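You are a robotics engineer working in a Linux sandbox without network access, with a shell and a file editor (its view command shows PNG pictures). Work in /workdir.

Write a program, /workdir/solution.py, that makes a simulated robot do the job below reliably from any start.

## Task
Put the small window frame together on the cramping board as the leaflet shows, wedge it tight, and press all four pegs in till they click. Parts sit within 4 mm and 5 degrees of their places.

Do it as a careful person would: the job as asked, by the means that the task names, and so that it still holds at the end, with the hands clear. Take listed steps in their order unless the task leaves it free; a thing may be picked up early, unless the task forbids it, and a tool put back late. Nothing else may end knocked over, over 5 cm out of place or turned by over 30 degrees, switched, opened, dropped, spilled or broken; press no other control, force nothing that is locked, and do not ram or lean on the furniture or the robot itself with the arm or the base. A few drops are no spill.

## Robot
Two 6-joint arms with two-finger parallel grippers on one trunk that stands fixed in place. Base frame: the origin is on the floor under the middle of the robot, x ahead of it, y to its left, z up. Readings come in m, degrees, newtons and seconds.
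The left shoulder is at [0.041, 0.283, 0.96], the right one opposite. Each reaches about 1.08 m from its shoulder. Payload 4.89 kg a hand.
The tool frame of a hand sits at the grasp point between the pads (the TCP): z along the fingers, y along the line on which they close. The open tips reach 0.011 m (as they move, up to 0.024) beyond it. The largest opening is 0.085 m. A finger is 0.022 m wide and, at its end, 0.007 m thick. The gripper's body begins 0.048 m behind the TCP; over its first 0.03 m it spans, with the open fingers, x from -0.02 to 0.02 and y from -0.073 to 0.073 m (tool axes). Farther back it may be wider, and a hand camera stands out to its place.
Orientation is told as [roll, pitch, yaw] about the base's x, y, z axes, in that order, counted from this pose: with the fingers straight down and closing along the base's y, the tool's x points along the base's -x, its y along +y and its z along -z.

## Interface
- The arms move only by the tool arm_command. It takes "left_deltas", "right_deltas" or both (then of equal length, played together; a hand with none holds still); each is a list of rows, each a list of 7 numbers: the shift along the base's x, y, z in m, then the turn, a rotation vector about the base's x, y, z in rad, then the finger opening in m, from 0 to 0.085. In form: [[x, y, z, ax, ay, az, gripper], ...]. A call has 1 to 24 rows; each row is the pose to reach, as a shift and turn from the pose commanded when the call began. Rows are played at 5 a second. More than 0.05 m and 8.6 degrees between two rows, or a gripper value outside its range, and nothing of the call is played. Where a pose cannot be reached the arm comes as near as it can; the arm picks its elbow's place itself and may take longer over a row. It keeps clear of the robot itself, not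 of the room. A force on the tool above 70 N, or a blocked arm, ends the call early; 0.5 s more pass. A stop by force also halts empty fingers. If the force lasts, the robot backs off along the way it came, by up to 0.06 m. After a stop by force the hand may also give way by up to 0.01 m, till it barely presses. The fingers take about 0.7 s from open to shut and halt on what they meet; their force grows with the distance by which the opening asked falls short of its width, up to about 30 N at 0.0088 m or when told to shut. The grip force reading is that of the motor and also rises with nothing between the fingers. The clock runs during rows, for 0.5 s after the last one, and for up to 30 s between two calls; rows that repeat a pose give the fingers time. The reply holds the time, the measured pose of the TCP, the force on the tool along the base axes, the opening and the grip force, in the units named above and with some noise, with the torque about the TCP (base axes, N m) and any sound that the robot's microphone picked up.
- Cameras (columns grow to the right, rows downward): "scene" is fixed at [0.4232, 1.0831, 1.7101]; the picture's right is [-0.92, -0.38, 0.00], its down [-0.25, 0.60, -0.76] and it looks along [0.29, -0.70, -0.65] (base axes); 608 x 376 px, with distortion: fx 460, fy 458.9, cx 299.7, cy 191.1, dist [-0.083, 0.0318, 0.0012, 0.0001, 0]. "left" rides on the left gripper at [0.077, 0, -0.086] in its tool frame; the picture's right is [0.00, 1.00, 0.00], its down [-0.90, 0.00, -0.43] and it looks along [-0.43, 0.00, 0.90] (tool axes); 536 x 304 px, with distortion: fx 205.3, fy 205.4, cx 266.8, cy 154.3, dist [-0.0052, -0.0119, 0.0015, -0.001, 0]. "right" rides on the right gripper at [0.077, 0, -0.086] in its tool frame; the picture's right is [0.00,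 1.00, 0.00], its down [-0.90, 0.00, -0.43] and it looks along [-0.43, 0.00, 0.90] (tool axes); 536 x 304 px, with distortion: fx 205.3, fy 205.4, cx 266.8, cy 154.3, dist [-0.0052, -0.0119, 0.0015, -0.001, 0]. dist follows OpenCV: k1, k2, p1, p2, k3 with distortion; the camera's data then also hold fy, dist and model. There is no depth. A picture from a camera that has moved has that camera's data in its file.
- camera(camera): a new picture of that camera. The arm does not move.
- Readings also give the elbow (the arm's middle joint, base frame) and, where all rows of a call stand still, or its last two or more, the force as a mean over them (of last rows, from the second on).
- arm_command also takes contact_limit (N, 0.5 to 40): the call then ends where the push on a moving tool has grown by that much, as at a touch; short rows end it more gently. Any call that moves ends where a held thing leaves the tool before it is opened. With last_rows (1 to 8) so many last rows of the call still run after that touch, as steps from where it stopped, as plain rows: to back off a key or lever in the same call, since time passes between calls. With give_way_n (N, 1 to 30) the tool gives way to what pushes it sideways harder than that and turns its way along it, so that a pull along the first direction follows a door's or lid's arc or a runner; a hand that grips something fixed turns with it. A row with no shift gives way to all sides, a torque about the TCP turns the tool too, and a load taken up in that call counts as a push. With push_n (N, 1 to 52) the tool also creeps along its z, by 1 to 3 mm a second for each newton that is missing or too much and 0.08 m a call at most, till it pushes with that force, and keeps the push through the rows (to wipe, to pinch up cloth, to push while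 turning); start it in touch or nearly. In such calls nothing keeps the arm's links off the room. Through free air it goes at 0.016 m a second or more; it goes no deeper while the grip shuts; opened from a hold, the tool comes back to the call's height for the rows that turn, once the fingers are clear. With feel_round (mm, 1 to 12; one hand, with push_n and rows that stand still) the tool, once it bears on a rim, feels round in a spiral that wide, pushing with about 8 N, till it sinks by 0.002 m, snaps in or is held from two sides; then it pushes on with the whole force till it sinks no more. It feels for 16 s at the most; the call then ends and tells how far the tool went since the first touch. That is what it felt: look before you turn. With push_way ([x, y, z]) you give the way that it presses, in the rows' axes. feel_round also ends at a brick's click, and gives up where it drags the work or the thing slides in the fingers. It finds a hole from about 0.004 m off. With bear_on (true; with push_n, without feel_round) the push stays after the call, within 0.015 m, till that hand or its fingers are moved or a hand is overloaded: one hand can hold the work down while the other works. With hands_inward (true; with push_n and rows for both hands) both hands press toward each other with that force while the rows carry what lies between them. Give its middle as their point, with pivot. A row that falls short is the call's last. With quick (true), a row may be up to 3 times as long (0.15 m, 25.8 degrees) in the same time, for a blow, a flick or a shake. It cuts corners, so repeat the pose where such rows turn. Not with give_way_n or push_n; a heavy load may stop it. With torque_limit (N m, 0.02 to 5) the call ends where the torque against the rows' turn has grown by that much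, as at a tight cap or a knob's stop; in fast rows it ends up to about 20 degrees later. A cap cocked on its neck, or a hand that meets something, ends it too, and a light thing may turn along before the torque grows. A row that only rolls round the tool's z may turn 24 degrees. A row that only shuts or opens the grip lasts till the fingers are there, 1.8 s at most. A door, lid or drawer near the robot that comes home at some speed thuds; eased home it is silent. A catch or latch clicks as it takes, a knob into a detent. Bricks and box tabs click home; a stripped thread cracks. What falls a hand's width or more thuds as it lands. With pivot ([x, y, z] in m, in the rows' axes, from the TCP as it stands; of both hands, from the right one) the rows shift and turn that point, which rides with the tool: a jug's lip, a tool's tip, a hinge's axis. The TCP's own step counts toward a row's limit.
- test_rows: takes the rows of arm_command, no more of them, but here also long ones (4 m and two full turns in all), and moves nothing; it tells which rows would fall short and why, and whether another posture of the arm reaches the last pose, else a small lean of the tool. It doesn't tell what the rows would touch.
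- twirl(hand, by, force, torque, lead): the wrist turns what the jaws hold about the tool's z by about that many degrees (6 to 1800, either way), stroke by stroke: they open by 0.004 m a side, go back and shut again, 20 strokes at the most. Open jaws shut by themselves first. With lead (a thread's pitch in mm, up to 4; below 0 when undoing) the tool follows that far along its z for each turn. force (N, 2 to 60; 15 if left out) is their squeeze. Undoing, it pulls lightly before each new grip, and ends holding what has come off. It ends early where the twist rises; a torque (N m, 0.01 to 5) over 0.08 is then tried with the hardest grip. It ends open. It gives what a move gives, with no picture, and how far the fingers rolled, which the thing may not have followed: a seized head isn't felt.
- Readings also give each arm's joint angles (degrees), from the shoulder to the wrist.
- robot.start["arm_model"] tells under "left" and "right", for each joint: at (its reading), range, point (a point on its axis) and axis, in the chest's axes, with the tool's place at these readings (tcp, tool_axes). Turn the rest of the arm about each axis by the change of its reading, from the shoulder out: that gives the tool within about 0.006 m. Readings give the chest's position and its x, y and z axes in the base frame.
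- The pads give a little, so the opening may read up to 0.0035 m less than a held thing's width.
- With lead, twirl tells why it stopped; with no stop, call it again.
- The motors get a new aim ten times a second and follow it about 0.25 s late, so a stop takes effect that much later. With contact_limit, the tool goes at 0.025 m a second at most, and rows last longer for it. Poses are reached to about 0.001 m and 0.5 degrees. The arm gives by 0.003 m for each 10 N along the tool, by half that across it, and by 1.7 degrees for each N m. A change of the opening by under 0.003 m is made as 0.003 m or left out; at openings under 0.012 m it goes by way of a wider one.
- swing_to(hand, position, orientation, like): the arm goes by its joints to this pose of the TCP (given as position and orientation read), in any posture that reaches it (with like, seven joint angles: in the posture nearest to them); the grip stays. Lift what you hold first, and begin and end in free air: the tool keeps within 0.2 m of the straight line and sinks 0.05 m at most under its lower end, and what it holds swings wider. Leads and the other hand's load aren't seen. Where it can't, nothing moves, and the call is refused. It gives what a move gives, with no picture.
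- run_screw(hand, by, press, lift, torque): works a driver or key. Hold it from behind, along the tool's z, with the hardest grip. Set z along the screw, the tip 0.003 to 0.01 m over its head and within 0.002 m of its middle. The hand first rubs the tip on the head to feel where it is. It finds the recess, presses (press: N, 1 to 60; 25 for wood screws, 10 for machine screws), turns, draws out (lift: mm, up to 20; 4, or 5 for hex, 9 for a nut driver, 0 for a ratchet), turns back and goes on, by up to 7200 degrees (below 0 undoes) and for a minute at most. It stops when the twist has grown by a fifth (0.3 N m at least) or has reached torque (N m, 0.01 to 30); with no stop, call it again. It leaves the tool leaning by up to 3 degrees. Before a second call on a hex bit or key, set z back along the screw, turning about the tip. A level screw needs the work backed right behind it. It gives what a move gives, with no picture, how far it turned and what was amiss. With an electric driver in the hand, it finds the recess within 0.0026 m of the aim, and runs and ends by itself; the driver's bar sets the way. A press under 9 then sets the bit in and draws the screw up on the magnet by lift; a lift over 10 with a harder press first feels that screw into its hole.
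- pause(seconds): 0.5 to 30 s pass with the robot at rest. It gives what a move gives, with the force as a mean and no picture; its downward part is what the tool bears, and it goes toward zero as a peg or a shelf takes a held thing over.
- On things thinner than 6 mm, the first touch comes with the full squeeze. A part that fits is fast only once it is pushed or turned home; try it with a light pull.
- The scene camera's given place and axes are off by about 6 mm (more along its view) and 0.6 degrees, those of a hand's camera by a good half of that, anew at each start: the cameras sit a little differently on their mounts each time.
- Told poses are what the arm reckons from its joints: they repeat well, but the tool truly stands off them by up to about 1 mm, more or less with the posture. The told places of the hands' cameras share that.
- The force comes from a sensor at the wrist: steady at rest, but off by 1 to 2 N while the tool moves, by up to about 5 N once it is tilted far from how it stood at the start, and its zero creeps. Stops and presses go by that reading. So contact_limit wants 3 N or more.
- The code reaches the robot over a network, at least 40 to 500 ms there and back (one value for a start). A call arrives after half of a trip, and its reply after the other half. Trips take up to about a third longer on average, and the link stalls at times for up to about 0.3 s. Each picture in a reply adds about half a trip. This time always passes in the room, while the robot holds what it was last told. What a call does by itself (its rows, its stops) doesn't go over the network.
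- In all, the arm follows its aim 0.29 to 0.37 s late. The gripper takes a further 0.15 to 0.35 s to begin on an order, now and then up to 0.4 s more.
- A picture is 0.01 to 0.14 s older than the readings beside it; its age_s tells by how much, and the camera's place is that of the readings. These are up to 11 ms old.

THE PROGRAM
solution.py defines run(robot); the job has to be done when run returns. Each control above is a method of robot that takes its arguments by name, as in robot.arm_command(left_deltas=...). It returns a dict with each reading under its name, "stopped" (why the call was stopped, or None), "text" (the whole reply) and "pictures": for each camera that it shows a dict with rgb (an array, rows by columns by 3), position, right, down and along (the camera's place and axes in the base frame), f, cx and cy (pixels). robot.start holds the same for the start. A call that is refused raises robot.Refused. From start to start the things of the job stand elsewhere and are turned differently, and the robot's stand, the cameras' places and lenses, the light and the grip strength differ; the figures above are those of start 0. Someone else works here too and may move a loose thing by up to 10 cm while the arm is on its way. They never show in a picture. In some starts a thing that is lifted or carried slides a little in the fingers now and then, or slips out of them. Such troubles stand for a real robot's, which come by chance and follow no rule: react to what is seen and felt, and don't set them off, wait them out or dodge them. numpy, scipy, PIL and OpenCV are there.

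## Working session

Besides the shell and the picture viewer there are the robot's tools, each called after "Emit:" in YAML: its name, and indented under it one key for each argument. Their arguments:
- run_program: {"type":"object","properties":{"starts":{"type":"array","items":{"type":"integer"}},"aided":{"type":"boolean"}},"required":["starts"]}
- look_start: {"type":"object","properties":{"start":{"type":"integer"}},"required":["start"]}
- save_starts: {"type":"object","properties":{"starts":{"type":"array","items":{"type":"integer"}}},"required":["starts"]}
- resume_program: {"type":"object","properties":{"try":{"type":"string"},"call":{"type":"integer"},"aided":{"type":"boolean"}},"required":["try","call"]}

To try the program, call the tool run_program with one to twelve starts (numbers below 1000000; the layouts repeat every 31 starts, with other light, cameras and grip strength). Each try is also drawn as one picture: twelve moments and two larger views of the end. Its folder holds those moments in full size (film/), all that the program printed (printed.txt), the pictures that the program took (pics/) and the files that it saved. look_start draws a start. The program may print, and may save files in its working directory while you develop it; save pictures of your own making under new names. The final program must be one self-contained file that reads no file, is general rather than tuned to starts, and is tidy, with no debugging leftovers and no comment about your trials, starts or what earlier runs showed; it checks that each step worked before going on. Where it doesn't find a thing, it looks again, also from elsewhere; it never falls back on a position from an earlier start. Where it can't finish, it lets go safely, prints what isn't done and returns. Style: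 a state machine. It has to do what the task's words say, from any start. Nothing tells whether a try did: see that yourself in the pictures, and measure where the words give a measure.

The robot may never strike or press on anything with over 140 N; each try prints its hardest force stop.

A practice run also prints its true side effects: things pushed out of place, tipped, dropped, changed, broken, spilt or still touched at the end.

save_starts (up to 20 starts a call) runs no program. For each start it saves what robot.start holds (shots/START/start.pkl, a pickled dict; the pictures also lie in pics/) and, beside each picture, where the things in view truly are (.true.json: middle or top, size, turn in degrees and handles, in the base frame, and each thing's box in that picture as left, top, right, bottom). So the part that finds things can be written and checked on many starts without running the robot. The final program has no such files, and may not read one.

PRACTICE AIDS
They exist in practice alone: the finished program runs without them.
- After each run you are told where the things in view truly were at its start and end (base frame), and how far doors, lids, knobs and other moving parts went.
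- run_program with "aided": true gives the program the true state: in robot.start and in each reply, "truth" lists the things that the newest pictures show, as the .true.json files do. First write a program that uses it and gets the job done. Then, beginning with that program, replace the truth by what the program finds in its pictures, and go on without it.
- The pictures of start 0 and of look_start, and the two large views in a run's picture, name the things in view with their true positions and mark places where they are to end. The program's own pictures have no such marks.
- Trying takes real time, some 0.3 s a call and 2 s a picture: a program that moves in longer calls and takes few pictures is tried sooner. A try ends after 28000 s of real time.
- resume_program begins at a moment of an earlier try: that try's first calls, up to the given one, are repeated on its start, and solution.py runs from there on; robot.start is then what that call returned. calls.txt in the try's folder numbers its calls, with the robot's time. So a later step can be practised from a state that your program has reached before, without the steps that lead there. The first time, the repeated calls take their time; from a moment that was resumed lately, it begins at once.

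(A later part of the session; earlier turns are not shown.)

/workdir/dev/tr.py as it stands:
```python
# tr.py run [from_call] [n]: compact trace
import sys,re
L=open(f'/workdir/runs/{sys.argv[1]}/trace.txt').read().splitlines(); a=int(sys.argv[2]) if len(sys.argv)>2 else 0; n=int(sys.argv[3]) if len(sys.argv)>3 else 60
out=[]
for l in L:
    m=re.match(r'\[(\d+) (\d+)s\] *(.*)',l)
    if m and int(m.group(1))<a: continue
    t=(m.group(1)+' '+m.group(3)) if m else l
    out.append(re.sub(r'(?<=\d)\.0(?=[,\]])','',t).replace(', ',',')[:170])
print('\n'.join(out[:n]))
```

```bash
cd /workdir && cat src/80_job.py
```

```text
# ---------------------------------------------------------------- the leaflet's steps

class Step:
    """One part's place in the board's frame, where it is first put down, and the state that seats it."""

    def __init__(self, name, shape, place, seat, lanes=()):
        self.name, self.shape, self.place, self.seat, self.lanes = name, shape, place, seat, lanes
        self.done, self.clicked, self.tries = False, False, 0

    def misfit(self, thing, board):
        """How far the thing is from the place, along the board's axes, and by what angle."""
        seen = inv(board.pose) @ thing.pose
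        alike = seen[:3, 0] @ self.place[:3, 0]
        return seen[:3, 3] - self.place[:3, 3], np.degrees(np.arccos(min(abs(alike) if self.shape is RAIL else alike, 1.0)))

    def has_arrived(self, thing, board):
        """Whether the thing is at the place, or on the way from where it is put down."""
        offset, angle = self.misfit(thing, board)
        offsets = np.array([np.zeros(3)] + [lane[:3, 3] - self.place[:3, 3] for lane in self.lanes])
        margin = [0.018, 0.018, 0.005] if self.lanes else [0.005, 0.005, 0.02]
        is_level = self.shape in ROUND or abs(thing.pose[2, 2]) > 0.998
        return is_level and angle < 28.0 and (offset > offsets.min(0) - margin).all() and (offset < offsets.max(0) + margin).all()


def leaflet_steps():
    sides = (("left", 1), ("right", -1))
    return ([Step("far stile", STILE, frame(0.105, 0.0, 0.015, 90.0), "square_up",
                  [frame(x, -0.018, 0.015, 90.0) for x in (0.07, 0.04, 0.0)])]
            + [Step(f"{name} rail", RAIL, frame(0.03, 0.095 * side, 0.015), "slide_in", [frame(-0.025, 0.095 * side, 0.015)])
               for name, side in sides]
            + [Step("near stile", STILE, frame(-0.045, 0.0, 0.015, -90.0), "slide_in", [frame(-0.1, 0.0, 0.015, -90.0)])]
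            + [Step(f"{name} dog", DOG, frame(-0.0975, 0.085 * side, 0.01) @ STANDING, "press_in") for name, side in sides]
            + [Step(f"{name} wedge", WEDGE, frame(-0.075, 0.085 * side, 0.012, -94.57), "drive_wedge",
                    [frame(x, 0.085 * side - 0.068, 0.012, yaw) for x, yaw in ((-0.095, -108.0), (-0.098, -110.0))])
               for name, side in sides]
            + [Step(f"{row} {name} peg", PEG, frame(x, 0.095 * side, 0.029) @ STANDING, "press_in")
               for row, x in (("far", 0.1), ("near", -0.04)) for name, side in sides])


# ---------------------------------------------------------------- the job

# Where each camera looks to be calibrated: a spot of the board, the distance and the yaw, for the left arm.
CALIBRATION = [(0.0, 0.03, 0.33, 0.0), (-0.02, 0.0, 0.28, -80.0), (-0.07, 0.08, 0.2, 0.0), (-0.02, 0.13, 0.28, 80.0)]
# Spots of the bench to look at, in the board's frame.
SURVEY = {"left": [(-0.07, 0.38), (-0.07, 0.56), (0.1, 0.5), (0.22, 0.3)],
          "right": [(-0.07, -0.28), (-0.07, -0.42), (0.1, -0.38), (0.23, -0.2)]}
SEARCH = list(itertools.product((-0.1, 0.04, 0.18), np.arange(-0.45, 0.61, 0.15))) + [(0.3, y) for y in (-0.4, 0.4, 0.55)]
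WEDGE_BITE = 0.0023                             # a wedge is tight this far past its drawn place
TRIES = 14


class Job:
    """The state machine: each state does its work and returns the next one."""

    def __init__(self, robot):
        self.arms = [Arm(robot, "left"), Arm(robot, "right")]
        self.steps = leaflet_steps()
        self.scene = self.planner = self.step = self.part = self.plan = self.retreat = None
        self.troubles, self.inspected = 0, False

    def run(self):
        state = self.find_board
        while state:
            try:
                state = state()
            except Trouble as trouble:
                print(f"{self.step.name if self.step else 'survey'}: {trouble}")
                self.troubles += 1
                state = self.recover if self.troubles < 4 * TRIES and self.scene else self.finish

    # ------------------------------------------------------------ moving and looking

    def travel(self, arm, pose, opening=None, rest=1):
        for other in self.arms:
            if other is not arm and not other.parked:
                other.follow(self.planner.route(other, other.home))
        self.arm, corners = arm, self.planner.route(arm, pose)
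        if opening is not None and abs(opening - arm.opening) > 0.002:
            arm.move(corners[0], rest=0)
            arm.opening = opening
        arm.follow(corners, step=0.015 if arm.held else 0.04, rest=rest)

    def look_at(self, spot, distance, arms=None, yaw=None):
        plan = self.planner.viewpoint(spot, distance, arms or self.arms, yaw)
        if not plan:
            raise Trouble("there is no place to look from")
        self.travel(plan.arm, plan.start, OPEN, rest=2)
        return plan.arm.look()

    def measure(self, arm, thing, *mates):
        """Looks at the thing, if need be also from elsewhere; forgets it and says so if it is not to be seen."""
        scene = self.scene
        for yaw in (None, -50.0, 50.0):
            view = arm.look() if yaw is None else self.look_at(thing.middle, 0.2, yaw=yaw)
            if thing in scene.refresh(view, thing, scene.host(thing), *mates):
                return True
            if thing not in scene.things:
                return False
        scene.forget(thing)
        return False

    def confirm(self, thing):
        """Keeps a new find only if fresh views bear it out."""
        scene = self.scene
        scene.things.remove(thing)
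        if self.planner.viewpoint(thing.middle, 0.17, self.arms):
            views = [self.look_at(thing.middle, 0.17, yaw=yaw) for yaw in (-50.0, 10.0, 60.0)]
            found = list(scene.refits(thing, views))
            self.note("confirm", thing.shape.name, np.round(thing.middle, 3), [(round(float(s), 2), np.round(t.middle, 3).tolist(), np.round(t.axis, 2).tolist()) for s, t in found])
            if scene.admit([max(found, key=lambda each: each[0])]):
                return
        scene.phantoms.append(thing)

    def approach(self, thing, make_plan, *mates):
        """Goes to just short of the plan's start, looks at the thing, and plans anew from what it sees."""
        plan = make_plan()
        for attempt in range(3):
            if not plan:
                break
            self.travel(plan.arm, self.planner.lookout(plan), OPEN, rest=2)
            if not self.measure(plan.arm, thing, *mates):
                raise Trouble(f"the {thing.shape.name} is not where it was")
            before, plan = plan, make_plan()
            if plan and plan.arm is before.arm and (attempt or norm(plan.start[:3] - before.start[:3]) < 0.02):
                return plan
        raise Trouble(f"there is no way to get at the {thing.shape.name}")

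    def come_down(self, plan):
        """Lowers the hand to the plan's start."""
        arm = plan.arm
        self.planner.tried.append(plan.start)
        self.travel(arm, arm.above(plan.start))
        arm.set_fingers(plan.opening)
        if arm.move(plan.start, step=0.005, touch=5.0):
            raise Trouble("the fingers came down on something")

    def rise(self, arm, away=np.zeros(3)):
        """Lifts the empty hand clear of the work."""
        back = shifted(arm.aim, away)
        arm.follow([back, arm.above(back)], step=0.015, rest=0)

    def withdraw(self, arm, away=np.zeros(3)):
        """Lifts the empty hand clear and looks at what it has done."""
        self.rise(arm, away)
        arm.move(arm.within_reach(arm.aim, -0.03 * arm.tool[:3, 2]), step=0.015, rest=0)
        arm.set_fingers(OPEN)
        self.measure(arm, self.part)

    def grip(self, thing, plan):
        arm = plan.arm
        self.come_down(plan)
        arm.set_fingers(plan.width - 0.01)
        if not -0.006 < arm.width - plan.width < 0.003:
            if arm.width < arm.opening + 0.003:
                self.scene.forget(thing)
                self.scene.phantoms.append(thing)
            raise Trouble(f"the grip on the {thing.shape.name} is not right")
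        if thing.shape in LONG:
            view, seen, others = arm.look(), Thing(thing.shape, thing.pose), self.scene.others(thing)
            fit(seen, [view], others, IN_THE_JAWS, reaches=(5.0, 3.0, 2.0, 1.0))
            share, shown = support(seen, [view], others)
            self.note("grip", round(arm.width * 1000, 1), round(share, 2), round(shown, 2), np.round((seen.middle - thing.middle) * 1000, 1))
            if shown > 0.12 and view.can_place(thing):
                if share < 0.5:
                    raise Trouble(f"the {thing.shape.name} has been moved")
                thing.pose = seen.pose
        elif abs(thing.axis @ arm.tool[:3, 1]) < 0.5:
            thing.pose = squared(thing.pose, arm.tool)
        arm.held, arm.grasp = thing, inv(arm.tool) @ thing.pose

    def let_go(self, arm, pose=None):
        thing, arm.held = arm.held, None
        arm.set_fingers(arm.width + 0.008)
        if pose is not None:
            thing.pose = pose

    def steady(self, arm, view):
        """Finds out from the view whether the held thing has slid in the fingers."""
        thing = arm.held
        before, others = thing.pose, self.scene.others(thing)
        axes = frame(*carry(arm.tool, [0.0, 0.0, 0.015]), arm.pose[3])
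        tried = [(support(thing, [view], others)[0] + 0.1, thing.pose)]
        for slide, turn in itertools.product((0.0, 0.004, 0.008, 0.012), (0.0, 7.0, -7.0)):
            trial = Thing(thing.shape, axes @ frame(z=-slide, pitch=turn) @ inv(axes) @ before)
            fit(trial, [view], others, IN_HAND, axes, (8.0, 4.0, 2.5, 1.5, 1.0))
            tried.append((support(trial, [view], others)[0] - 0.004 * abs(turn), trial.pose))
        share, pose = max(tried, key=lambda each: each[0])
        if share > 0.6:
            thing.pose, arm.grasp = pose, inv(arm.tool) @ pose
        self.note("steady", round(tried[0][0], 2), round(share, 2), np.round((inv(axes)[:3, :3] @ (pose - before)[:3, 3]) * 1000, 1), np.round(Rotation.from_matrix(inv(axes)[:3, :3] @ pose[:3, :3] @ before[:3, :3].T @ axes[:3, :3]).as_rotvec(degrees=True), 1))

    def delivery(self, arm, goal):
        """The tool pose that puts the held thing at the goal."""
        thing, turn = arm.held, np.eye(4)
        if thing.shape in ROUND:
            turn[:3, :3] = Rotation.align_vectors([goal[:3, 0]], [thing.axis])[0].as_matrix()
        else:
            turn[:3, :3] = goal[:3, :3] @ thing.pose[:3, :3].T
        for share in (1.0, 0.5, 0.0):
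            part = nudge(np.r_[0.0, 0.0, 0.0, share * Rotation.from_matrix(turn[:3, :3]).as_rotvec(degrees=True)])
            end = tool_poses(frame(*goal[:3, 3]) @ part @ frame(*-thing.middle) @ arm.tool)
            if np.isfinite(self.planner.strain(arm, end[None])[0]):
                return end
        raise Trouble(f"the {thing.shape.name} sits askew in the fingers")

    # ------------------------------------------------------------ states

    def find_board(self):
        for arm in self.arms:
            arm.opening = OPEN
            arm.follow([np.r_[arm.home[0], arm.aim[1], max(arm.aim[2], arm.home[2]), arm.aim[3:]], arm.home])
        for x, y in ((0.7, 0.08), (0.7, 0.3), (0.62, 0.0), (0.8, 0.15)):
            self.arm.follow([np.r_[self.arm.aim[:2], 1.05, 0.0, 5.0, 0.0], np.array([x, y, 1.05, 0.0, 5.0, 0.0])], rest=2)
            board = board_in(self.arm.look())
            if board:
                self.scene = Scene(board)
                self.planner = Planner(self.scene, self.arms)
                return self.survey
        raise Trouble("the board is not to be seen")

    def survey(self):
        scene, views = self.scene, []
        for arm in self.arms:
            own = [self.look_at(scene.on_board(x, y * arm.side)[:3, 3], distance, [arm], yaw * arm.side)
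                   for x, y, distance, yaw in CALIBRATION]
            if calibrate(arm, own, scene.board) < 0.75:
                raise Trouble(f"the {arm.name} camera's views of the board do not agree")
            views += own + [self.look_at(scene.on_board(x, y, BENCH_Z - BOARD_Z)[:3, 3], 0.33, [arm], 0.0)
                            for x, y in SURVEY[arm.name]]
        fit(scene.board, views, [], FIXED, reaches=(1.5, 1.0))
        scene.surveyed = scene.board.pose
        leaflet = leaflet_in(views, scene.board)
        if not leaflet:
            raise Trouble("the leaflet is not to be seen")
        scene.things = [leaflet]
        scene.complete(views)
        return self.choose

    def search(self):
        """Looks over the bench, from where a thing was last seen outwards, till nothing is missing."""
        scene, views = self.scene, []
        loss = np.r_[scene.last_loss[:2], BOARD_Z]
        spots = sorted((scene.on_board(x, y)[:3, 3] for x, y in SEARCH), key=lambda spot: norm(spot - loss))
        for spot, yaws in [(loss, (-70.0, 0.0, 70.0))] + [(spot, (None,)) for spot in spots]:
            if self.planner.viewpoint(spot, 0.21, self.arms):
                for yaw in yaws:
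                    views.append(self.look_at(spot, 0.21, yaw=yaw))
                    scene.refresh(views[-1])
                scene.recall(views)
                for thing in scene.complete(views, spot):
                    if not scene.host(thing):
                        self.confirm(thing)
                if not scene.missing():
                    return self.choose
        self.troubles += TRIES
        raise Trouble("not to be found: " + ", ".join(shape.name for shape in scene.missing()))

    def choose(self):
        """Takes up the first of the leaflet's steps that is not done."""
        if self.scene.missing():
            return self.search
        for self.step in self.steps:
            step, self.part = self.step, self.part_at(self.step)
            step.done = bool(self.part) and self.is_seated(step, self.part)
            if step.done:
                self.part.is_fast = self.steps[7].done
            else:
                if not step.tries:
                    self.planner.tried = []
                step.tries += 1
                if step.tries > TRIES:
                    return self.finish
                self.inspected = False
                return getattr(self, step.seat) if self.part else self.bring
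        return self.finish if self.inspected else self.inspect

    def part_at(self, step):
        return next((thing for thing in self.scene.all(step.shape) if step.has_arrived(thing, self.scene.board)), None)

    def is_seated(self, step, part):
        offset, angle = step.misfit(part, self.scene.board)
        leeway = 2.0 if self.steps[6].done and step.done or step.tries > 5 else 1.0
        if step.shape is PEG:
            return step.clicked
        if step.shape is RAIL and self.steps[3].done:
            return True
        if step.shape is DOG:
            return offset[2] < 0.003
        if step.shape is WEDGE:
            return offset[1] > WEDGE_BITE - 0.0012 * leeway and abs(offset[0]) < 0.003
        return abs(offset[:2]).max() < 0.0016 * leeway and angle < 1.2 * leeway

    def hole(self, step):
        """The pose of a dog or peg in its hole, by where the hole was last seen."""
        place = self.scene.board.pose @ step.place
        if step.shape is PEG:
            place = min((stile.pose @ frame(x, y, 0.015) @ STANDING for stile in self.scene.all(STILE) for x, y in STILE_HOLES),
                        key=lambda pose: norm(pose[:3, 3] - place[:3, 3]))
        return place

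    def bring(self):
        """Takes a free part and puts it in its hole, or down where it is slid home from."""
        step, scene, planner = self.step, self.scene, self.planner
        taken = [self.part_at(other) for other in self.steps if other is not step]
        free = [thing for thing in scene.all(step.shape) if thing not in taken]
        first = [thing for thing in free if scene.is_in_the_way(thing)]
        others = [thing for thing in free if thing not in first]

        def goals(thing):
            places = planner.vacant(thing, [scene.board.pose @ lane for lane in step.lanes], 0.002) if step.lanes \
                else [self.hole(step)]
            return [pose for place in places for pose in likenesses(step.shape, place)]

        for choice, method in itertools.product((first, others), (planner.transfer, planner.stopover)):
            plans = {thing: method(thing, goals(thing)) for thing in choice}
            plan = cheapest(plans.values())
            if plan:
                self.part = next(thing for thing in choice if plans[thing] is plan)
                self.plan = self.approach(self.part, lambda: method(self.part, goals(self.part)))
                self.note("plan", self.plan.arm.name, method.__name__, round(self.plan.cost, 1), np.round(self.plan.start, 3), np.round(self.plan.end, 3))
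                self.grip(self.part, self.plan)
                return self.insert if method == planner.transfer and not step.lanes else self.put_down
        self.part = min(free, key=lambda thing: norm(thing.middle - scene.board.middle))
        return self.drag

    def drag(self):
        """Shifts a part that can't be taken where it lies to a better place."""
        plan = self.approach(self.part, lambda: self.planner.drag(self.part))
        self.note("drag", plan.arm.name, np.round(plan.start, 3), np.round(plan.end, 3))
        self.come_down(plan)
        if self.part.shape in ROUND:
            self.drive(plan.arm, plan.end, 6.0)
        elif plan.arm.shift(-0.016 * UP, step=0.002, touch=3.0):
            plan.arm.stroke(np.r_[(plan.end - plan.start)[:2], 0.0], 5.0)
        else:
            raise Trouble(f"the {self.part.shape.name} is not under the fingers")
        self.part.pose = plan.goal
        self.withdraw(plan.arm)
        return self.choose

    def carry_over(self, hover):
        arm = self.plan.arm
        arm.shift(0.02 * UP, step=0.01, rest=0)
        self.travel(arm, shifted(self.plan.end, hover * UP), rest=2)
        return arm

    def put_down(self):
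        arm, goal = self.carry_over(0.018), self.plan.goal
        view = arm.look()
        self.scene.refresh(view)
        self.steady(arm, view)
        end = self.delivery(arm, goal)
        arm.move(shifted(end, 0.016 * UP), step=0.01)
        arm.move(shifted(end, -0.002 * UP), step=0.002, touch=4.0)
        self.note("down", round((arm.pose[2] - end[2]) * 1000, 1))
        if arm.pose[2] > end[2] + 0.014:
            raise Trouble(f"the {self.part.shape.name} came down on something")
        self.let_go(arm, goal)
        self.withdraw(arm)
        return self.choose

    def insert(self):
        """Lowers a dog or peg into its hole, and feels to either side for the hole if it meets the rim."""
        step, part = self.step, self.part
        depth, force = (0.025, 6.0) if part.shape is PEG else (0.02, 20.0)
        arm = self.carry_over(depth + 0.014)
        clicks = arm.clicks
        for attempt, aside in enumerate((0.0, -0.003, 0.003) * 2):
            if not aside:
                view = arm.look()
                self.scene.refresh(view, *self.scene.all(STILE))
                if attempt:
                    self.steady(arm, view)
            end = self.delivery(arm, self.hole(step))
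            end = shifted(end, aside * np.cross(arm.tool[:3, 1], UP))
            arm.move_exactly(shifted(end, (depth + 0.014) * UP))
            arm.move(shifted(end, 0.002 * UP), step=0.002, touch=force)
            self.note("insert", aside, round((arm.pose[2] - end[2]) * 1000, 1), arm.force)
            if arm.pose[2] < end[2] + depth - 0.007:
                step.clicked = arm.clicks > clicks
                self.let_go(arm, self.hole(step))
                self.withdraw(arm)
                return self.choose
            arm.move(shifted(end, (depth + 0.014) * UP), step=0.005, rest=2)
        raise Trouble(f"the {part.shape.name} did not go into its hole")

    def square_up(self):
        """Pushes the far stile against the fence, or along it against the end stop."""
        stile, board = self.part, self.scene.board
        if carry(inv(board.pose), stile.corners)[:, 1].max() > 0.1515 and self.planner.vacant(stile, [stile.pose], 0.0005):
            return self.bring

        def plan():
            offset, angle = self.step.misfit(stile, board)
            if abs(offset[0]) > 0.0015 or angle > 1.0 or offset[1] > 0.0:
                return self.planner.push(stile, carry(stile.pose, [0.0, 0.02, 0.0]), board.pose[:3, 0], 0.003 - offset[0], 0.06)
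            return self.planner.push(stile, carry(stile.pose, [-0.15, 0.0, 0.0]), board.pose[:3, 1], 0.003 - offset[1])

        push = self.approach(stile, plan)
        self.come_down(push)
        way = unit(push.end[:3] - push.start[:3])
        self.drive(push.arm, shifted(push.end, 0.006 * way), 8.0)
        offset, _ = self.step.misfit(stile, board)
        short = max(0.0, (push.end[:3] - push.arm.pose[:3]) @ way - 0.003)
        stile.pose = frame(*-short * way) @ board.pose @ frame(y=offset[1] * (push.opening > 0)) @ self.step.place
        self.withdraw(push.arm, -0.008 * way)
        return self.choose

    def drive(self, arm, end, force):
        """Moves straight on to the end, slowly over the last stretch, till that force builds up."""
        way, distance = unit(end[:3] - arm.aim[:3]), norm(end[:3] - arm.aim[:3])
        stopped = distance > 0.02 and arm.move(shifted(end, -0.016 * way), step=0.005, rest=0, touch=force)
        stopped = stopped or arm.move(end, step=0.002, touch=force)
        self.note("drive", stopped, np.round((arm.pose - end)[:3] * 1000, 1), arm.force)
        return stopped

    def mated(self):
        """The pose in which the part sits in the joints of the parts before it, as they were last seen."""
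        far, *rails = (self.part_at(step) for step in self.steps[:3])
        if self.part.shape is RAIL:
            pose = far.pose @ inv(self.steps[0].place) @ self.step.place
            return pose if pose[:3, 0] @ self.part.axis > 0 else pose @ frame(yaw=180.0)
        along = unit(sum(rail.axis * np.sign(rail.axis[0]) for rail in rails))
        return frame(*(rails[0].middle + rails[1].middle) / 2 - 0.075 * along, heading(rails[0].middle - rails[1].middle) - 180.0)

    def slide_in(self):
        """Slides a rail into the far stile, or the near stile on to both rails."""
        part = self.part
        plan = self.approach(part, lambda: self.planner.transfer(part, [self.mated()]), *self.scene.all(RAIL))
        goal, way = self.mated(), self.scene.board.pose[:3, 0]
        self.grip(part, plan)
        arm, left = plan.arm, (goal[:3, 3] - part.middle) @ way
        end = tool_poses(goal @ inv(arm.grasp))
        if left > 0.026:
            arm.move(shifted(end, -max(left - 0.01, 0.036) * way), step=0.004, touch=10.0)
        self.drive(arm, shifted(end, 0.006 * way), 15.0)
        short = max(0.0, (end[:3] - arm.pose[:3]) @ way)
        self.let_go(arm, frame(*-short * way) @ goal)
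        self.withdraw(arm)
        return self.choose

    def drive_wedge(self):
        """Pushes the wedge in between its dog and the near stile, and watches it till it is tight."""
        wedge, board = self.part, self.scene.board
        tight = board.pose @ frame(y=WEDGE_BITE) @ self.step.place

        def plan():
            butt, home = (carry(pose, [0.05, 0.0, 0.0]) for pose in (wedge.pose, tight))
            return self.planner.push(wedge, butt, unit(home - butt) if norm(home - butt) > 0.02 else board.pose[:3, 1], norm(home - butt))

        push = self.approach(wedge, plan)
        arm, way = push.arm, unit(push.end[:3] - push.start[:3])
        self.note("push", arm.name, np.round(push.start, 3), np.round(push.end, 3))
        self.come_down(push)
        self.drive(arm, shifted(push.end, -0.005 * way), 10.0)
        wedge.pose = frame(*arm.pose[:3] - push.end[:3]) @ tight
        for _ in range(5):
            seen = self.scene.refresh(arm.look(), wedge)
            left = WEDGE_BITE - self.step.misfit(wedge, board)[0][1]
            self.note("wedge left", wedge in seen, wedge.note, round(left * 1000, 1))
            onward = max(0.8 * left, 0.0006) * board.pose[:3, 1]
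            if wedge not in seen or left < 0.0004 or arm.shift(onward, step=0.001, rest=2, touch=10.0):
                break
            wedge.pose = frame(*onward) @ wedge.pose
        self.withdraw(arm, -0.008 * way)
        return self.choose

    def press_in(self):
        """Presses a peg down till it clicks, or a dog till it sits on its shoulder."""
        part = self.part
        reach = part.shape.corners[0][:, 0].max()
        press = self.approach(part, lambda: self.planner.press(part, part.middle + reach * part.axis, -0.002 * UP))
        arm, clicks = press.arm, press.arm.clicks
        self.come_down(press)
        unloaded = arm.force[2]
        arm.shift(-0.03 * UP, step=0.002, touch=4.0)
        floor = self.hole(self.step)[2, 3] - part.middle[2] + press.end[2] - 0.006
        while arm.clicks == clicks and arm.force[2] - unloaded < (48.0 if part.shape is PEG else 10.0) and arm.pose[2] > floor:
            arm.shift(-0.004 * UP, step=0.002, rest=2)
        self.note("press", arm.clicks - clicks, np.round(press.start[3:]), arm.force, round((arm.pose[2] - floor - 0.006) * 1000, 1))
        is_home = part.shape is PEG and self.step.tries > 3 and arm.pose[2] < floor + 0.0075
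        part.pose, self.step.clicked = self.hole(self.step), arm.clicks > clicks or is_home
        part.is_fast = self.step.clicked
        self.withdraw(arm)
        return self.choose

    def inspect(self):
        """Measures all the parts once more."""
        for y in (0.08, -0.08):
            self.scene.refresh(self.look_at(self.scene.on_board(-0.02, y, 0.03)[:3, 3], 0.2, yaw=0.0), *self.scene.things)
        self.inspected = True
        return self.choose

    def recover(self):
        """Gets the hand empty and clear, and looks at the part that gave trouble."""
        arm = self.arm
        if arm.held and arm.width > arm.opening + 0.003:
            self.plan = None if self.plan.start is self.retreat else self.planner.set_down(arm)
            if self.plan:
                self.retreat = self.plan.start
                return self.put_down
        self.empty(arm)
        if not self.scene.things:
            return self.survey
        if self.part in self.scene.things and self.planner.viewpoint(self.part.middle, 0.2, self.arms):
            self.look_at(self.part.middle, 0.2)
            self.measure(self.arm, self.part)
        return self.choose

    def empty(self, arm):
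        """Lowers what the hand still holds, opens the fingers and lifts them clear."""
        thing, arm.held = arm.held, None
        if arm.width > arm.opening + 0.003:
            if thing:
                arm.shift(-0.1 * UP, step=0.004, touch=4.0)
            arm.set_fingers(arm.width + 0.008)
        if thing in self.scene.things:
            self.scene.forget(thing)
        self.rise(arm)

    def finish(self):
        for arm in self.arms:
            try:
                if self.planner and not arm.parked:
                    self.empty(arm)
                    arm.follow(self.planner.route(arm, arm.home))
            except Trouble as trouble:
                print(f"the {arm.name} arm stays where it is: {trouble}")
        undone = [step.name for step in self.steps if not step.done]
        print("Not done: " + ", ".join(undone) if undone else "The frame is together, wedged and pegged.")


def run(robot):
    Job(robot).run()
```

```bash
cd /workdir && sh dev/pt.sh 029_start99 60 60 | cut -c1-200 | head -60; cat dev/pt.sh; ls tries 2>/dev/null | tail -5; ls
```

```text
63 drive True [-8.2,0.1,-0.3] [-1,0.7,0.7]
67 square_up far stile [-0,-19.8,-0] 0.1 pic 23
75 drive False [-0.1,0.2,0.5] [0.3,-0.3,0.4]
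79 lost stile [0.907,-0.03,0.777] (0.29,0.82) pic 24
87 found stile [0.812,-0.047,0.777] [-0.06,1,-0] 0.94 pic 27
93 square_up far stile [-94.6,-16.2,-0] 3.6 pic 31
100 drive True [-9,0.5,0.1] [0,-0.1,0.6]
104 square_up far stile [0.1,-15.6,-0] 0.0 pic 33
111 drive True [0.7,-8.9,0.2] [1,-1.8,0.1]
115 bring left rail pic 35
117 plan right transfer 0.0 [0.735,-0.304,0.774,-25.971,0,-0] [0.778,0.065,0.796,0.007,-0,0]
122 grip 44.1 0.94 0.44 [0.1,-0.1,-0]
122 put_down left rail pic 37
126 steady 0.54 0.98 [-0.2,0.1,-6.6] [0,1.1,0.1]
128 down -0.0
133 slide_in left rail [-54.7,0.5,0] 0.1 pic 39
140 grip 44.1 0.8 0.48 [-0.1,-0.5,-0]
143 drive True [-5.9,-0.4,-0.2] [0.1,0.3,0.6]
148 bring right rail pic 42
150 plan right transfer 0.1 [0.743,-0.483,0.774,62.43,0,-0] [0.778,-0.126,0.796,0.017,-0,0]
155 grip 44.1 0.91 0.44 [0.5,-0.4,0]
155 put_down right rail pic 44
157 ! [] stopped in row 8 (right hand): the held thing left the tool; the commanded pose is now the
157 TROUBLE the rail slipped from the fingers
165 found rail [0.742,-0.428,0.755] [0.59,0.81,-0] 0.97 pic 46
171 bring right rail pic 50
173 plan right transfer 0.1 [0.742,-0.428,0.774,53.996,0,-0] [0.778,-0.125,0.796,0.049,-0,0]
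178 grip 44.1 0.95 0.44 [0.2,0.4,-0]
178 put_down right rail pic 52
181 steady 0.87 0.94 [-0.1,0.1,-3.4] [0,0.9,0.1]
183 down -0.6
188 slide_in right rail [-54.5,-0.4,-0] 0.1 pic 54
195 grip 44.1 0.93 0.44 [0.1,-0.3,-0]
198 drive True [-6,0.4,0] [-0.6,0.4,1]
203 bring near stile pic 57
206 plan left transfer 0.1 [0.844,0.205,0.77,-4.704,0,0] [0.701,-0.032,0.792,-90.144,-0,-0]
211 grip 39.9 0.98 0.25 [0.2,-1.7,0]
211 put_down near stile pic 59
215 steady 1.06 1.06 [0,0,0] [-0,0,0]
217 down 0.2
222 slide_in left rail [0.3,-1.8,-0] 0.4 pic 61
229 grip 44.1 0.96 0.41 [-0.1,-0.8,0]
230 drive True [-6.2,0.1,-0.2] [-0.2,0.3,0.9]
235 slide_in near stile [-55.5,-2.7,0] 0.4 pic 64
242 grip 39.9 0.95 0.25 [-0.4,-0.6,0]
244 drive True [-32.6,-0.5,-0.9] [-3.5,0.1,0.8]
249 slide_in left rail [-0.9,-2.7,-0] 1.1 pic 67
256 grip 44.4 0.92 0.39 [0.1,-0.3,-0]
257 drive True [-6.3,-0.9,-0.4] [-0.3,-0.1,0.8]
262 slide_in left rail [-0.4,-2.2,-0] 0.9 pic 70
269 grip 44.1 0.9 0.35 [0.1,-0.9,-0]
270 drive True [-6.3,-1.1,-0] [-1.1,0.5,1.3]
275 slide_in left rail [0.1,-2.5,-0] 0.4 pic 73
282 grip 44.1 0.95 0.4 [-0.1,-1.7,0]
283 drive True [-6.7,-3,-0.4] [-0.9,-0.3,0.7]
288 square_up far stile [0.1,-4,-0] 0.0 pic 76
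296 drive True [0.3,-8.7,-0.6] [0.5,-1.4,0.7]
300 slide_in left rail [-0,-4.1,0] 0.1 pic 78
307 grip 44.1 0.85 0.36 [0.4,0.2,-0]
308 drive True [-5.5,-0.1,0.1] [0.9,-0.2,1.4]
# pt.sh run from_call n: compact trace without routine lines
python /workdir/dev/tr.py $1 $2 9999 | grep -v "recall\|snap\|^[0-9]* press \|press_in\|insert 0.0 [12]\.\| recover\|confirm\| search\|part slipped" | cut -c1-140 | awk '{k=$2 $3 $4 $5 $6 $7 $8; if(c[k]++<3) print}' | head -$3
dev
pics
runs
shots
solution.py
src
start0
v
```

```bash
cd /workdir && cat src/60_arm.py src/50_scene.py
```

```text
# ---------------------------------------------------------------- one arm

def path_through(corners, step=0.002, turn=0.5):
    legs = [np.array(corners[:1], float)]
    for start, end in zip(corners, corners[1:]):
        count = int(max(norm(end[:3] - start[:3]) / step, abs(end[3:] - start[3:]).sum() / turn)) + 1
        legs.append(np.linspace(start, end, count + 1)[1:])
    return np.vstack(legs)


class Arm:
    """Commands one arm by absolute poses, and keeps its readings and its camera's calibration."""

    def __init__(self, robot, name):
        self.robot, self.name, self.side = robot, name, 1 if name == "left" else -1
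        self.mount, self.calibrated, self.grey = np.eye(4), False, np.zeros(3)
        self.held, self.grasp, self.clicks = None, None, 0
        self.read(robot.start)
        self.aim, self.opening = self.pose, min(self.width, OPEN)
        self.lens = inv(self.tool) @ camera_frame(robot.start["pictures"][name])
        self.home = np.array([0.41, 0.45 if self.side > 0 else -0.37, 0.96, 0.0, 0.0, 0.0])

    def read(self, reply):
        roll, pitch, yaw = reply[self.name + "_orientation"]
        self.tool = frame(*reply[self.name + "_position"], yaw, pitch, roll)
        self.tool[:3, :3] = self.tool[:3, :3] @ FINGERS_DOWN
        self.pose = self.unwound(tool_poses(self.tool))
        self.force = np.array(reply[self.name + "_ft_force"], float)
        self.width = reply[self.name + "_width"]
        heard = [line for line in reply["text"].splitlines() if line.startswith("heard")]
        self.clicks += any("snap" in line or "click" in line for line in heard)
        if self.held:
            self.held.pose = self.tool @ self.grasp

    def unwound(self, pose):
        """The pose with its yaw counted the way in which the wrist can turn to it."""
        middle = heading(Posture(self.side, tool_frames([pose])).ahead[0])
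        return np.r_[pose[:3], middle + wrap(pose[3] - middle), pose[4:]]

    @property
    def parked(self):
        return norm(self.aim[:3] - self.home[:3]) < 0.01

    def within_reach(self, pose, shift):
        """The pose moved by as much of the shift as is in reach."""
        poses = pose + np.outer(np.linspace(0.0, 1.0, 21), np.r_[shift, 0.0, 0.0, 0.0])
        return poses[Posture(self.side, tool_frames(poses[1:])).in_reach.cumprod().sum()]

    def above(self, pose, height=0.84):
        """The pose raised to that height as far as is in reach, square to the line on which the fingers close."""
        way = frame(yaw=pose[3], roll=pose[5])[:3, 2]
        return self.within_reach(pose, max(height - pose[2], 0.0) * way)

    def boxes(self, pose):
        tool = tool_frames(pose)
        return np.vstack([tool @ gripper_boxes(OPEN), Posture(self.side, tool[None]).boxes()[0]])

    def command(self, rows, **options):
        reply = self.robot.arm_command(**{self.name + "_deltas": [[*map(float, row), self.opening] for row in rows]},
                                       **options)
        self.read(reply)
        fell_short = "out of reach" in reply["text"]
        if reply["stopped"] or fell_short:
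            self.aim = self.pose
        if self.held and ("left the tool" in (reply["stopped"] or "") or self.width < self.opening + 0.003):
            raise Trouble(f"the {self.held.shape.name} slipped from the fingers")
        if fell_short:
            raise Trouble("a pose was out of reach")
        return reply["stopped"]

    def follow(self, corners, step=0.04, rest=1, touch=None, **options):
        """Goes through the poses in rows of that step. With touch, tells whether that force stopped it."""
        path = path_through([self.aim, *map(self.unwound, corners)], min(0.002, step / 4))
        frames, at = tool_frames(path), 0
        if touch:
            options["contact_limit"] = touch
        while True:
            turns = Rotation.from_matrix(frames[:, :3, :3] @ frames[at, :3, :3].T).as_rotvec()
            deltas, rows = np.c_[path[:, :3] - path[at, :3], turns], []
            while at < len(path) - 1 and len(rows) < 24 - rest and norm(turns[at]) < 2.6:
                gone = np.cumsum(norm(np.diff(deltas[at:].reshape(-1, 2, 3), axis=0), axis=2) / [step, 0.14], 0).max(1)
                at += max(1, np.searchsorted(gone, 1.001))
                rows.append(deltas[at])
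            arrived = at == len(path) - 1
            stopped = self.command(rows + rows[-1:] * (rest * arrived), **options)
            if stopped and not touch:
                raise Trouble("the arm met something")
            if stopped:
                return True
            self.aim = path[at]
            if arrived:
                return False

    def move(self, pose, **options):
        return self.follow([pose], **options)

    def shift(self, shift, **options):
        return self.move(shifted(self.aim, shift), **options)

    def move_exactly(self, pose):
        """Moves in free air, and makes up for what the arm falls short."""
        for _ in range(3):
            self.move(pose, step=0.02, rest=2)
            error = self.pose - self.aim
            if norm(error[:3]) < 0.0007 and abs(error[3:]).max() < 0.5:
                return
            self.aim = self.pose

    def stroke(self, shift, force):
        """Moves level by the shift while bearing down with that force."""
        self.shift(shift, step=0.002, push_n=force, push_way=[0.0, 0.0, -1.0])
        self.aim = self.pose

    def set_fingers(self, opening):
        self.opening = float(np.clip(opening, 0.0, OPEN))
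        self.command(np.zeros((3, 6)))

    def look(self):
        picture = self.robot.camera(camera=self.name)["pictures"][self.name]
        self.tool = camera_frame(picture) @ inv(self.lens)
        if self.held:
            self.held.pose = self.tool @ self.grasp
        return View(self, picture, self.tool, float(np.clip(self.width, 0.0, OPEN)))


# ---------------------------------------------------------------- what lies on the bench

STANDING = frame(pitch=-90.0)
ON_BUTT = frame(pitch=90.0)
LEANING = frame(z=0.005, pitch=-59.6)

# How each shape can rest on a flat top, and the steps in which its turn is sought.
RESTS = {
    STILE: [(frame(z=0.015), np.arange(0, 180, 3))],
    RAIL: [(frame(z=0.015), np.arange(0, 180, 5))],
    BLOCK: [(frame(z=0.012), np.arange(0, 180, 5))],
    WEDGE: [(frame(z=0.012), np.arange(0, 360, 8))],
    DOG: [(frame(z=0.03) @ STANDING, [0]), (frame(z=0.012), np.arange(0, 360, 12))],
}
# How a part that has fallen may lie besides: on its side.
ON_SIDE = {STILE: [(frame(z=0.02, roll=roll), np.arange(0, 180, 3)) for roll in (90.0, -90.0)],
           RAIL: [(frame(z=0.022, roll=90.0), np.arange(0, 180, 5))],
           WEDGE: [(frame(z=0.01, pitch=-4.57, roll=90.0), np.arange(0, 360, 8))]}
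# The range of each shape's redness, counted from that of the grey board.
REDNESS = {STILE: (0.04, 0.7), RAIL: (0.04, 0.7), BLOCK: (-0.07, 0.13),
           WEDGE: (-0.12, 0.25), DOG: (-0.06, 0.1), PEG: (0.0, 0.4)}
# The holes in which a thing may stand: its shape, what they are in, their places, and the height of its middle.
SOCKETS = [(PEG, BLOCK, BLOCK_HOLES, 0.021), (PEG, STILE, STILE_HOLES, 0.015), (DOG, BOARD, DOG_HOLES, 0.01)]
CONTENTS = {STILE: 2, RAIL: 2, BLOCK: 1, PEG: 4, WEDGE: 2, DOG: 2}

# The heights at which things come to lie: on the bench, on the board and on the frame.
LEVELS = (BENCH_Z, BOARD_Z, BOARD_Z + 0.029)
# In the board's frame: the part of the bench that is in reach, the bench top, the post and the work further left.
REACH = np.array([[-0.2, -0.56], [0.48, 0.76]])
BENCH = box(-0.2, 0.49, -0.54, 1.3, -0.2, BENCH_Z - BOARD_Z)
POST = np.array([box(-0.348, -0.317, -0.8, -0.572, -0.5, 0.25), box(-0.328, -0.2, -0.8, -0.626, -0.5, 1.2)])
OTHER_WORK = np.array([box(-0.105, -0.025, 0.67, 0.75, -0.03, 0.15), box(-0.02, 0.5, 0.74, 1.3, -0.03, 0.25)])


def redness_range(thing):
    """The top of a standing dog mirrors the light, and may look bluer than its side."""
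    return (-0.17, 0.13) if thing.shape is DOG and thing.upright else REDNESS[thing.shape]


def outline_from_above(shape, rest):
    """The edge samples that the resting shape shows from straight above, and their directions."""
    index = shape.edges_seen_from(carry(inv(rest), 5 * UP))
    points = carry(rest, shape.points[index])
    shown = ~Thing(shape, rest).hides(points, 5 * UP) & (points[:, 2] > 0.8 * rest[2, 3])
    _, spaced = np.unique(np.round(points[shown, :2] / 0.004), axis=0, return_index=True)
    return points[shown][spaced], shape.tangents[index[shown][spaced]] @ rest[:3, :3].T


def edge_filters(outline, tangents, yaw):
    """The pair of filters that matches the turned outline to a map of doubled angles."""
    half = int(norm(outline[:, :2], axis=1).max() / CELL) + 2
    columns, rows = np.round(carry(frame(yaw=yaw), outline)[:, :2] / CELL).astype(int).T + half
    doubled = 2 * np.radians(heading(tangents) + yaw + 90.0)
    filters = np.zeros((2, 2 * half + 1, 2 * half + 1), np.float32)
    np.add.at(filters, (slice(None), rows, columns), np.array([np.cos(doubled), np.sin(doubled)]) / len(outline))
    return filters


def board_in(view):
    """The board, found by its pair of dog holes, or None."""
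    points = lattice(0.5, 1.1, -0.5, 0.6, BOARD_Z)
    pixels = view.project(points)
    light = sample(view.colour, pixels)[..., 1]
    depth = cv2.morphologyEx(light, cv2.MORPH_BLACKHAT, np.ones((13, 13)))
    depth = cv2.GaussianBlur(np.minimum(depth, 1.0), (0, 0), 2.2) * sample(view.free, pixels)
    peaks = (depth > 0.3) & (depth == cv2.dilate(depth, np.ones((11, 11))))
    spots = points[peaks][np.argsort(-depth[peaks])[:25]]
    best, best_share = None, 0.75
    for left, right in itertools.permutations(spots, 2):
        yaw = wrap(heading(left - right) - 90.0)
        if abs(norm(left - right) - 2 * DOG_HOLES[0][1]) < 0.012 and abs(yaw) < 30.0:
            board = Thing(BOARD, frame(*(left + right) / 2, yaw) @ frame(-DOG_HOLES[0][0]))
            fit(board, [view], [], ROUGHLY_AT_REST, reaches=(2.5, 2.0, 1.5, 1.0))
            share, shown = support(board, [view], [])
            if share > best_share and shown > 0.4:
                best, best_share = Thing(BOARD, frame(*board.middle[:2], BOARD_Z, heading(board.pose[:3, 0]))), share
    return best


def leaflet_in(views, board):
    """The leaflet that leans behind the board, found by its white margin, or None."""
    rim = np.array([(0.0, y, 0.0) for y in np.linspace(-0.2, 0.2, 12)]
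                   + [(x, y, 0.0) for x in np.linspace(0.01, 0.13, 6) for y in (-0.21, 0.21)])
    inward = np.where(rim[:, :1] == 0.0, [0.007, 0.0, 0.0], rim * [0.0, -0.007 / 0.21, 0.0])
    feet = level(np.transpose(combinations(np.arange(0.16, 0.34, 0.007), np.arange(-0.24, 0.24, 0.01))), BENCH_Z - BOARD_Z)
    tried = []
    for yaw in np.arange(-20.0, 21.0, 2.5):
        inner, outer = (carry(board.pose, feet[:, None] + carry(frame(yaw=yaw) @ LEANING, rim + way * inward)) for way in (1, -1))
        score = np.zeros(len(feet))
        for view in views:
            inside, outside = view.project(inner), view.project(outer)
            step = sample(view.colour, inside)[..., 1] - sample(view.colour, outside)[..., 1]
            score += (np.clip(step, -0.6, 0.6) * sample(view.free, inside) * sample(view.free, outside)).sum(1)
        tried.append((score.max(), Thing(LEAFLET, board.pose @ frame(*feet[score.argmax()], yaw) @ LEANING)))
    leaflet = max(tried, key=lambda each: each[0])[1]
    fit(leaflet, views, [board], ROUGHLY_AT_REST)
    share, _ = support(leaflet, views, [board])
    return leaflet if share > 0.6 else None


def overlap(thing, other):
    if clearance(thing.boxes, other.boxes) > 1e-6:
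        return False
    return other.hides(carry(thing.pose, thing.shape.inside), thing.middle + 1e-6).mean() > 0.1


class Scene:
    """The board and the things round it, as far as they have been seen."""

    def __init__(self, board):
        self.board, self.surveyed = board, board.pose
        self.things, self.phantoms, self.lost = [], [], []
        self.last_loss = board.middle

    def all(self, shape):
        return [thing for thing in self.things if thing.shape is shape]

    def others(self, *these):
        return [thing for thing in [self.board, *self.things] if thing not in these]

    def missing(self):
        return [shape for shape, count in CONTENTS.items() if len(self.all(shape)) < count]

    def on_board(self, x=0.0, y=0.0, z=0.0, yaw=0.0):
        return self.board.pose @ frame(x, y, z, yaw)

    def is_in_the_way(self, thing):
        """Whether the thing lies on the board or on another part."""
        return not self.host(thing) and self.floor(carry(thing.pose, thing.shape.points), thing).max() > BENCH_Z

    def floor(self, points, *except_these):
        """The height of the highest top under each point."""
        boxes = np.vstack([thing.boxes for thing in self.others(*except_these)])
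        tops = boxes[:, 2, 3] + abs(boxes[:, 2, :3]).sum(1)
        points = points[..., None, :]
        local = (inv(boxes[:, :3, :3])[..., :2] @ (points - boxes[:, :3, 3])[..., :2, None])[..., 0]
        return np.where((abs(local).max(-1) < 1.0) & (tops < points[..., 2]), tops, BENCH_Z).max(-1)

    def settle(self, thing):
        """Lets the thing down on to what lies under it; tells whether it then lies level."""
        sway = 0.0 if thing.upright else 0.3
        if thing.shape in ROUND and abs(thing.axis[2]) > 0.99:
            thing.pose = frame(*thing.middle, pitch=-90.0 * np.sign(thing.axis[2]))
        for _ in range(3):
            axes = frame(*thing.middle, heading(thing.axis))
            points = carry(inv(axes) @ thing.pose, thing.shape.points)
            points[:, :2] *= 1.0 - 0.006 / np.ptp(points[:, :2], axis=0)
            points[:, 1] *= thing.shape not in ROUND
            gaps = thing.middle[2] + points[:, 2] - self.floor(carry(axes, points * [1, 1, 0]) + 0.05 * UP, thing)
            rise, pitch, roll = linprog([1.0, 0.0, 0.0], np.c_[-np.ones(len(points)), points[:, 0], -points[:, 1]], gaps,
                                        bounds=[(None, None), (-sway, sway), np.array([-sway, sway]) * (thing.shape not in ROUND)]).x
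            thing.pose = axes @ frame(z=rise, pitch=np.degrees(pitch), roll=np.degrees(roll)) @ inv(axes) @ thing.pose
            if abs(pitch) + abs(roll) < 0.002:
                break
        return thing.upright or abs(thing.axis[2]) < 0.01 and (thing.shape in ROUND or abs(thing.pose[2, :3]).max() > 0.9999)

    def lay(self, thing, views):
        """Fits a loose thing to the views, level or propped up as the things under it allow."""
        others = self.others(thing)
        fit(thing, views, others, AT_REST if self.settle(thing) else PROPPED, reaches=(6.0, 4.0, 2.5))
        seen = thing.pose
        if self.settle(thing):
            fit(thing, views, others, AT_REST, reaches=(2.5, 1.5, 1.0))
        else:
            thing.pose = seen
            fit(thing, views, others, PROPPED)

    def post(self):
        return self.board.pose @ POST

    def obstacles(self, *except_these, post=True):
        return np.vstack([self.board.pose @ np.vstack([[BENCH], OTHER_WORK])] + [self.post()] * post
                         + [thing.boxes for thing in self.others(*except_these)])

    def host(self, thing):
        """The thing in whose hole this one stands, if any."""
        if thing.upright:
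            foot = thing.middle - 0.02 * thing.axis
            return next((other for other in self.others(thing) if other.hides(foot[None], foot + 1e-6)[0]), None)

    def move(self, thing, pose):
        for guest in [other for other in self.things if self.host(other) is thing]:
            guest.pose = pose @ inv(thing.pose) @ guest.pose
        thing.pose = pose

    def forget(self, thing):
        if not thing.is_fast:
            guests = [other for other in self.things if self.host(other) is thing]
            self.things = [other for other in self.things if other is not thing and other not in guests]
            self.lost += [*guests, thing]
            self.last_loss = thing.middle

    def likeness(self, thing, views):
        """How well the views bear out a thing that is not yet known; at least two of them have to show it."""
        others, (low, high) = self.others(), redness_range(thing)
        shares, shown = np.array([support(thing, [view], others) for view in views]).T
        colours = [(view.colour_of(carry(thing.pose, thing.shape.inside), others), view.hand.grey) for view in views]
        redness = [colour[0] - grey[0] for colour, grey in colours if colour is not None]
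        if ((shares > 0.4) & (shown > 0.2)).sum() < 2 or shown.max() < 0.33 or redness and not low < np.median(redness) < high:
            return 0.0
        doubts = sum(other.shape is thing.shape and norm(other.middle - thing.middle) < 0.015 for other in self.phantoms)
        return np.average(shares, weights=shown) - 0.1 * doubts

    def align(self, view):
        """Shifts the scene by the little that this arm, in this posture, sees the board off its place."""
        seen = Thing(BOARD, self.surveyed)
        fit(seen, [view], self.things, FIXED, reaches=(2.0, 1.5, 1.0))
        shift = seen.pose @ inv(self.board.pose)
        for thing in self.others(view.hand.held):
            thing.pose = shift @ thing.pose

    def locate(self, thing, views, widely=False):
        """The thing as the views show it, near where it was last seen."""
        others, spread, steps, trials = self.others(thing), AT_REST, [0.0], []
        if self.host(thing):
            spread = IN_A_HOLE + [0.0, 0.0, 0.003 * any(view.steepness(thing) < 0.92 for view in views), 0.0, 0.0, 0.0]
        elif widely and support(thing, views, others)[1] > 0.45:
            steps += [0.011, -0.011]
        for shift in itertools.product(steps, steps, [0.0]):
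            trial = Thing(thing.shape, frame(*carry(frame(yaw=heading(thing.axis)), shift)) @ thing.pose)
            fit(trial, views, others, spread, reaches=(3.0, 2.0, 1.5, 1.0))
            trials.append((support(trial, views, others)[0] - any(shift) * (0.12 if thing.shape in ROUND else 0.04), trial))
        return max(trials, key=lambda each: each[0])[1]

    def refresh(self, view, *targets):
        """Measures the targets, follows what has moved and forgets what is gone; returns the things it saw."""
        if view.can_place(self.board):
            self.align(view)
        seen = []
        for thing in sorted(self.things, key=lambda each: each.shape in ROUND):
            if thing.shape is LEAFLET or thing is view.hand.held or thing not in self.things or not view.can_place(thing):
                continue
            others, trial = self.others(thing), self.locate(thing, [view], thing in targets and not thing.is_fast)
            share, shown = support(trial, [view], others)
            thing.note = round(float(share), 2), round(shown, 2)
            if share > 0.55 and shown > 0.2:
                if thing in targets or not self.host(thing) and share > support(thing, [view], others)[0] + 0.1:
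                    self.move(thing, trial.pose)
                seen.append(thing)
            elif share < 0.35 and shown > (0.33 if thing.upright else 0.5):
                self.forget(thing)
        return seen

    def recall(self, views):
        """Takes back the lost things that the views show to be about where they were."""
        for thing in reversed(self.lost):
            thing.pose = self.locate(thing, views, True).pose
            thing.note = round(self.likeness(thing, views), 2)
            if thing.shape in self.missing() and self.likeness(thing, views) > (0.55 if self.host(thing) else 0.8):
                self.things.append(thing)
        self.lost = []

    def complete(self, views, spot=None):
        """Seeks what is missing on the whole bench, or round that spot and on top of other things too; returns its finds."""
        known, region, levels = len(self.things), REACH + self.board.middle[:2], LEVELS[:1]
        if spot is not None:
            region, levels = np.clip(spot[:2] + [[-0.22], [0.22]], *region), LEVELS
            views = [view for view in views if norm((view.eye - spot)[:2]) < 0.35]
        for shape in CONTENTS if len(views) > 1 else ():
            if shape in self.missing():
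                self.admit(self.standing(shape, views))
            while shape in self.missing() and (shape is not PEG or spot is not None):
                if not self.admit(self.stray_pegs(views, region) if shape is PEG else self.lying(shape, views, region, levels)):
                    break
        return self.things[known:]

    def admit(self, candidates):
        """Takes in the likeliest of the candidates, as far as they are missing; tells whether there was any."""
        known = len(self.things)
        for share, thing in sorted(candidates, key=lambda each: -each[0]):
            thing.note = round(float(share), 2)
            rivals = self.all(thing.shape) if self.host(thing) else self.others()
            if share > 0.62 and thing.shape in self.missing() and not any(overlap(thing, other) for other in rivals):
                self.things.append(thing)
        return len(self.things) > known

    def standing(self, shape, views):
        """A thing of that shape in each hole that takes one, with its likeness."""
        for guest, host_shape, places, height in SOCKETS:
            for host, (x, y) in itertools.product(self.others(), places):
                if guest is shape and host.shape is host_shape:
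                    thing = self.locate(Thing(shape, host.pose @ frame(x, y, height) @ STANDING), views)
                    yield self.likeness(thing, views), thing

    def stray_pegs(self, views, region):
        """Pegs at any slant, wherever several views agree on their yellow wood, with their likeness."""
        layers = np.array([lattice(*region.T.ravel(), z) for z in np.arange(BENCH_Z + 0.003, 0.835, 0.003)])
        wood, seen = np.stack([sum(view.peg_wood(layer, self.things) for view in views) for layer in layers], 1)
        weights = (wood / np.maximum(seen, 2.0)) ** 4
        lumps, count = ndimage.label(weights > 0.25)
        masses = ndimage.sum(weights, lumps, np.arange(count) + 1)
        for lump in np.argsort(-masses)[:6]:
            points, mass = layers[lumps == lump + 1], weights[lumps == lump + 1]
            if masses[lump] > 30.0:
                spread = np.cov(points.T, aweights=mass)
                for axis in np.linalg.eigh(spread)[1][:, -1], np.r_[np.linalg.eigh(spread[:2, :2])[1][:, -1], 0.0]:
                    pose = frame(*np.average(points, 0, mass), heading(axis), -np.degrees(np.arcsin(axis[2])))
                    yield from self.refits(Thing(PEG, pose), views)

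    def refits(self, thing, views):
        """The thing fitted to the views both as it would settle and as it may be caught up, with its likeness."""
        for turn, is_caught in itertools.product((0.0, 180.0) if thing.shape is PEG else (0.0,), (False, True)):
            trial = Thing(thing.shape, thing.pose @ frame(yaw=turn))
            if is_caught:
                fit(trial, views, self.others(), LOOSE, reaches=(6.0, 4.0, 2.5, 1.5, 1.0))
            else:
                self.lay(trial, views)
            share = self.likeness(trial, views) - 0.08 * is_caught
            if thing.shape is PEG:
                share += 0.14 * ramp(taper(trial, views, self.others()), -0.0015, 0.0015)
            yield share, trial

    def lying(self, shape, views, region, levels):
        """Things of that shape wherever the views hint at one, with their likeness."""
        rests = RESTS[shape] + ON_SIDE.get(shape, []) * (len(levels) > 1)
        for (rest, yaws), floor in itertools.product(rests, levels):
            for pose in itertools.islice(self.proposals(shape, views, rest, yaws, floor, region), 12):
                for turn in (0,) if shape is RAIL or len(yaws) == 1 else (0, 180):
                    thing = Thing(shape, frame(*pose[:3, 3], turn) @ frame(*-pose[:3, 3]) @ pose)
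                    self.lay(thing, views)
                    yield self.likeness(thing, views), thing

    def proposals(self, shape, views, rest, yaws, floor, region):
        """Free places at which the views show the shape's outline, the likeliest first."""
        outline, tangents = outline_from_above(shape, rest)
        points = lattice(*region.T.ravel(), floor + np.median(outline[:, 2]))
        fused = sum(view.level_map(points, self.others()) for view in views)
        fused = np.float32(fused[..., :3] / (1.0 + fused[..., 3:]))
        scores = np.array([sum(cv2.filter2D(fused[..., i], -1, kernel)
                               for i, kernel in enumerate(edge_filters(outline, tangents, yaw))) for yaw in yaws])
        redness = cv2.GaussianBlur(fused[..., 2], (0, 0), 1.0)
        least, _ = redness_range(Thing(shape, rest))
        best = scores.max(0) * ramp(redness, least - 0.08, least)
        peaks = np.argwhere((best > 0.1) & (best == cv2.dilate(best, np.ones((7, 7)))))
        for row, column in sorted(peaks, key=lambda cell: -best[tuple(cell)]):
            x, y, _ = points[row, column]
            pose = frame(x, y, floor, yaws[scores[:, row, column].argmax()]) @ rest
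            thing = Thing(shape, pose)
            self.settle(thing)
            if abs(thing.middle[2] - pose[2, 3]) < 0.017:
                yield pose
```

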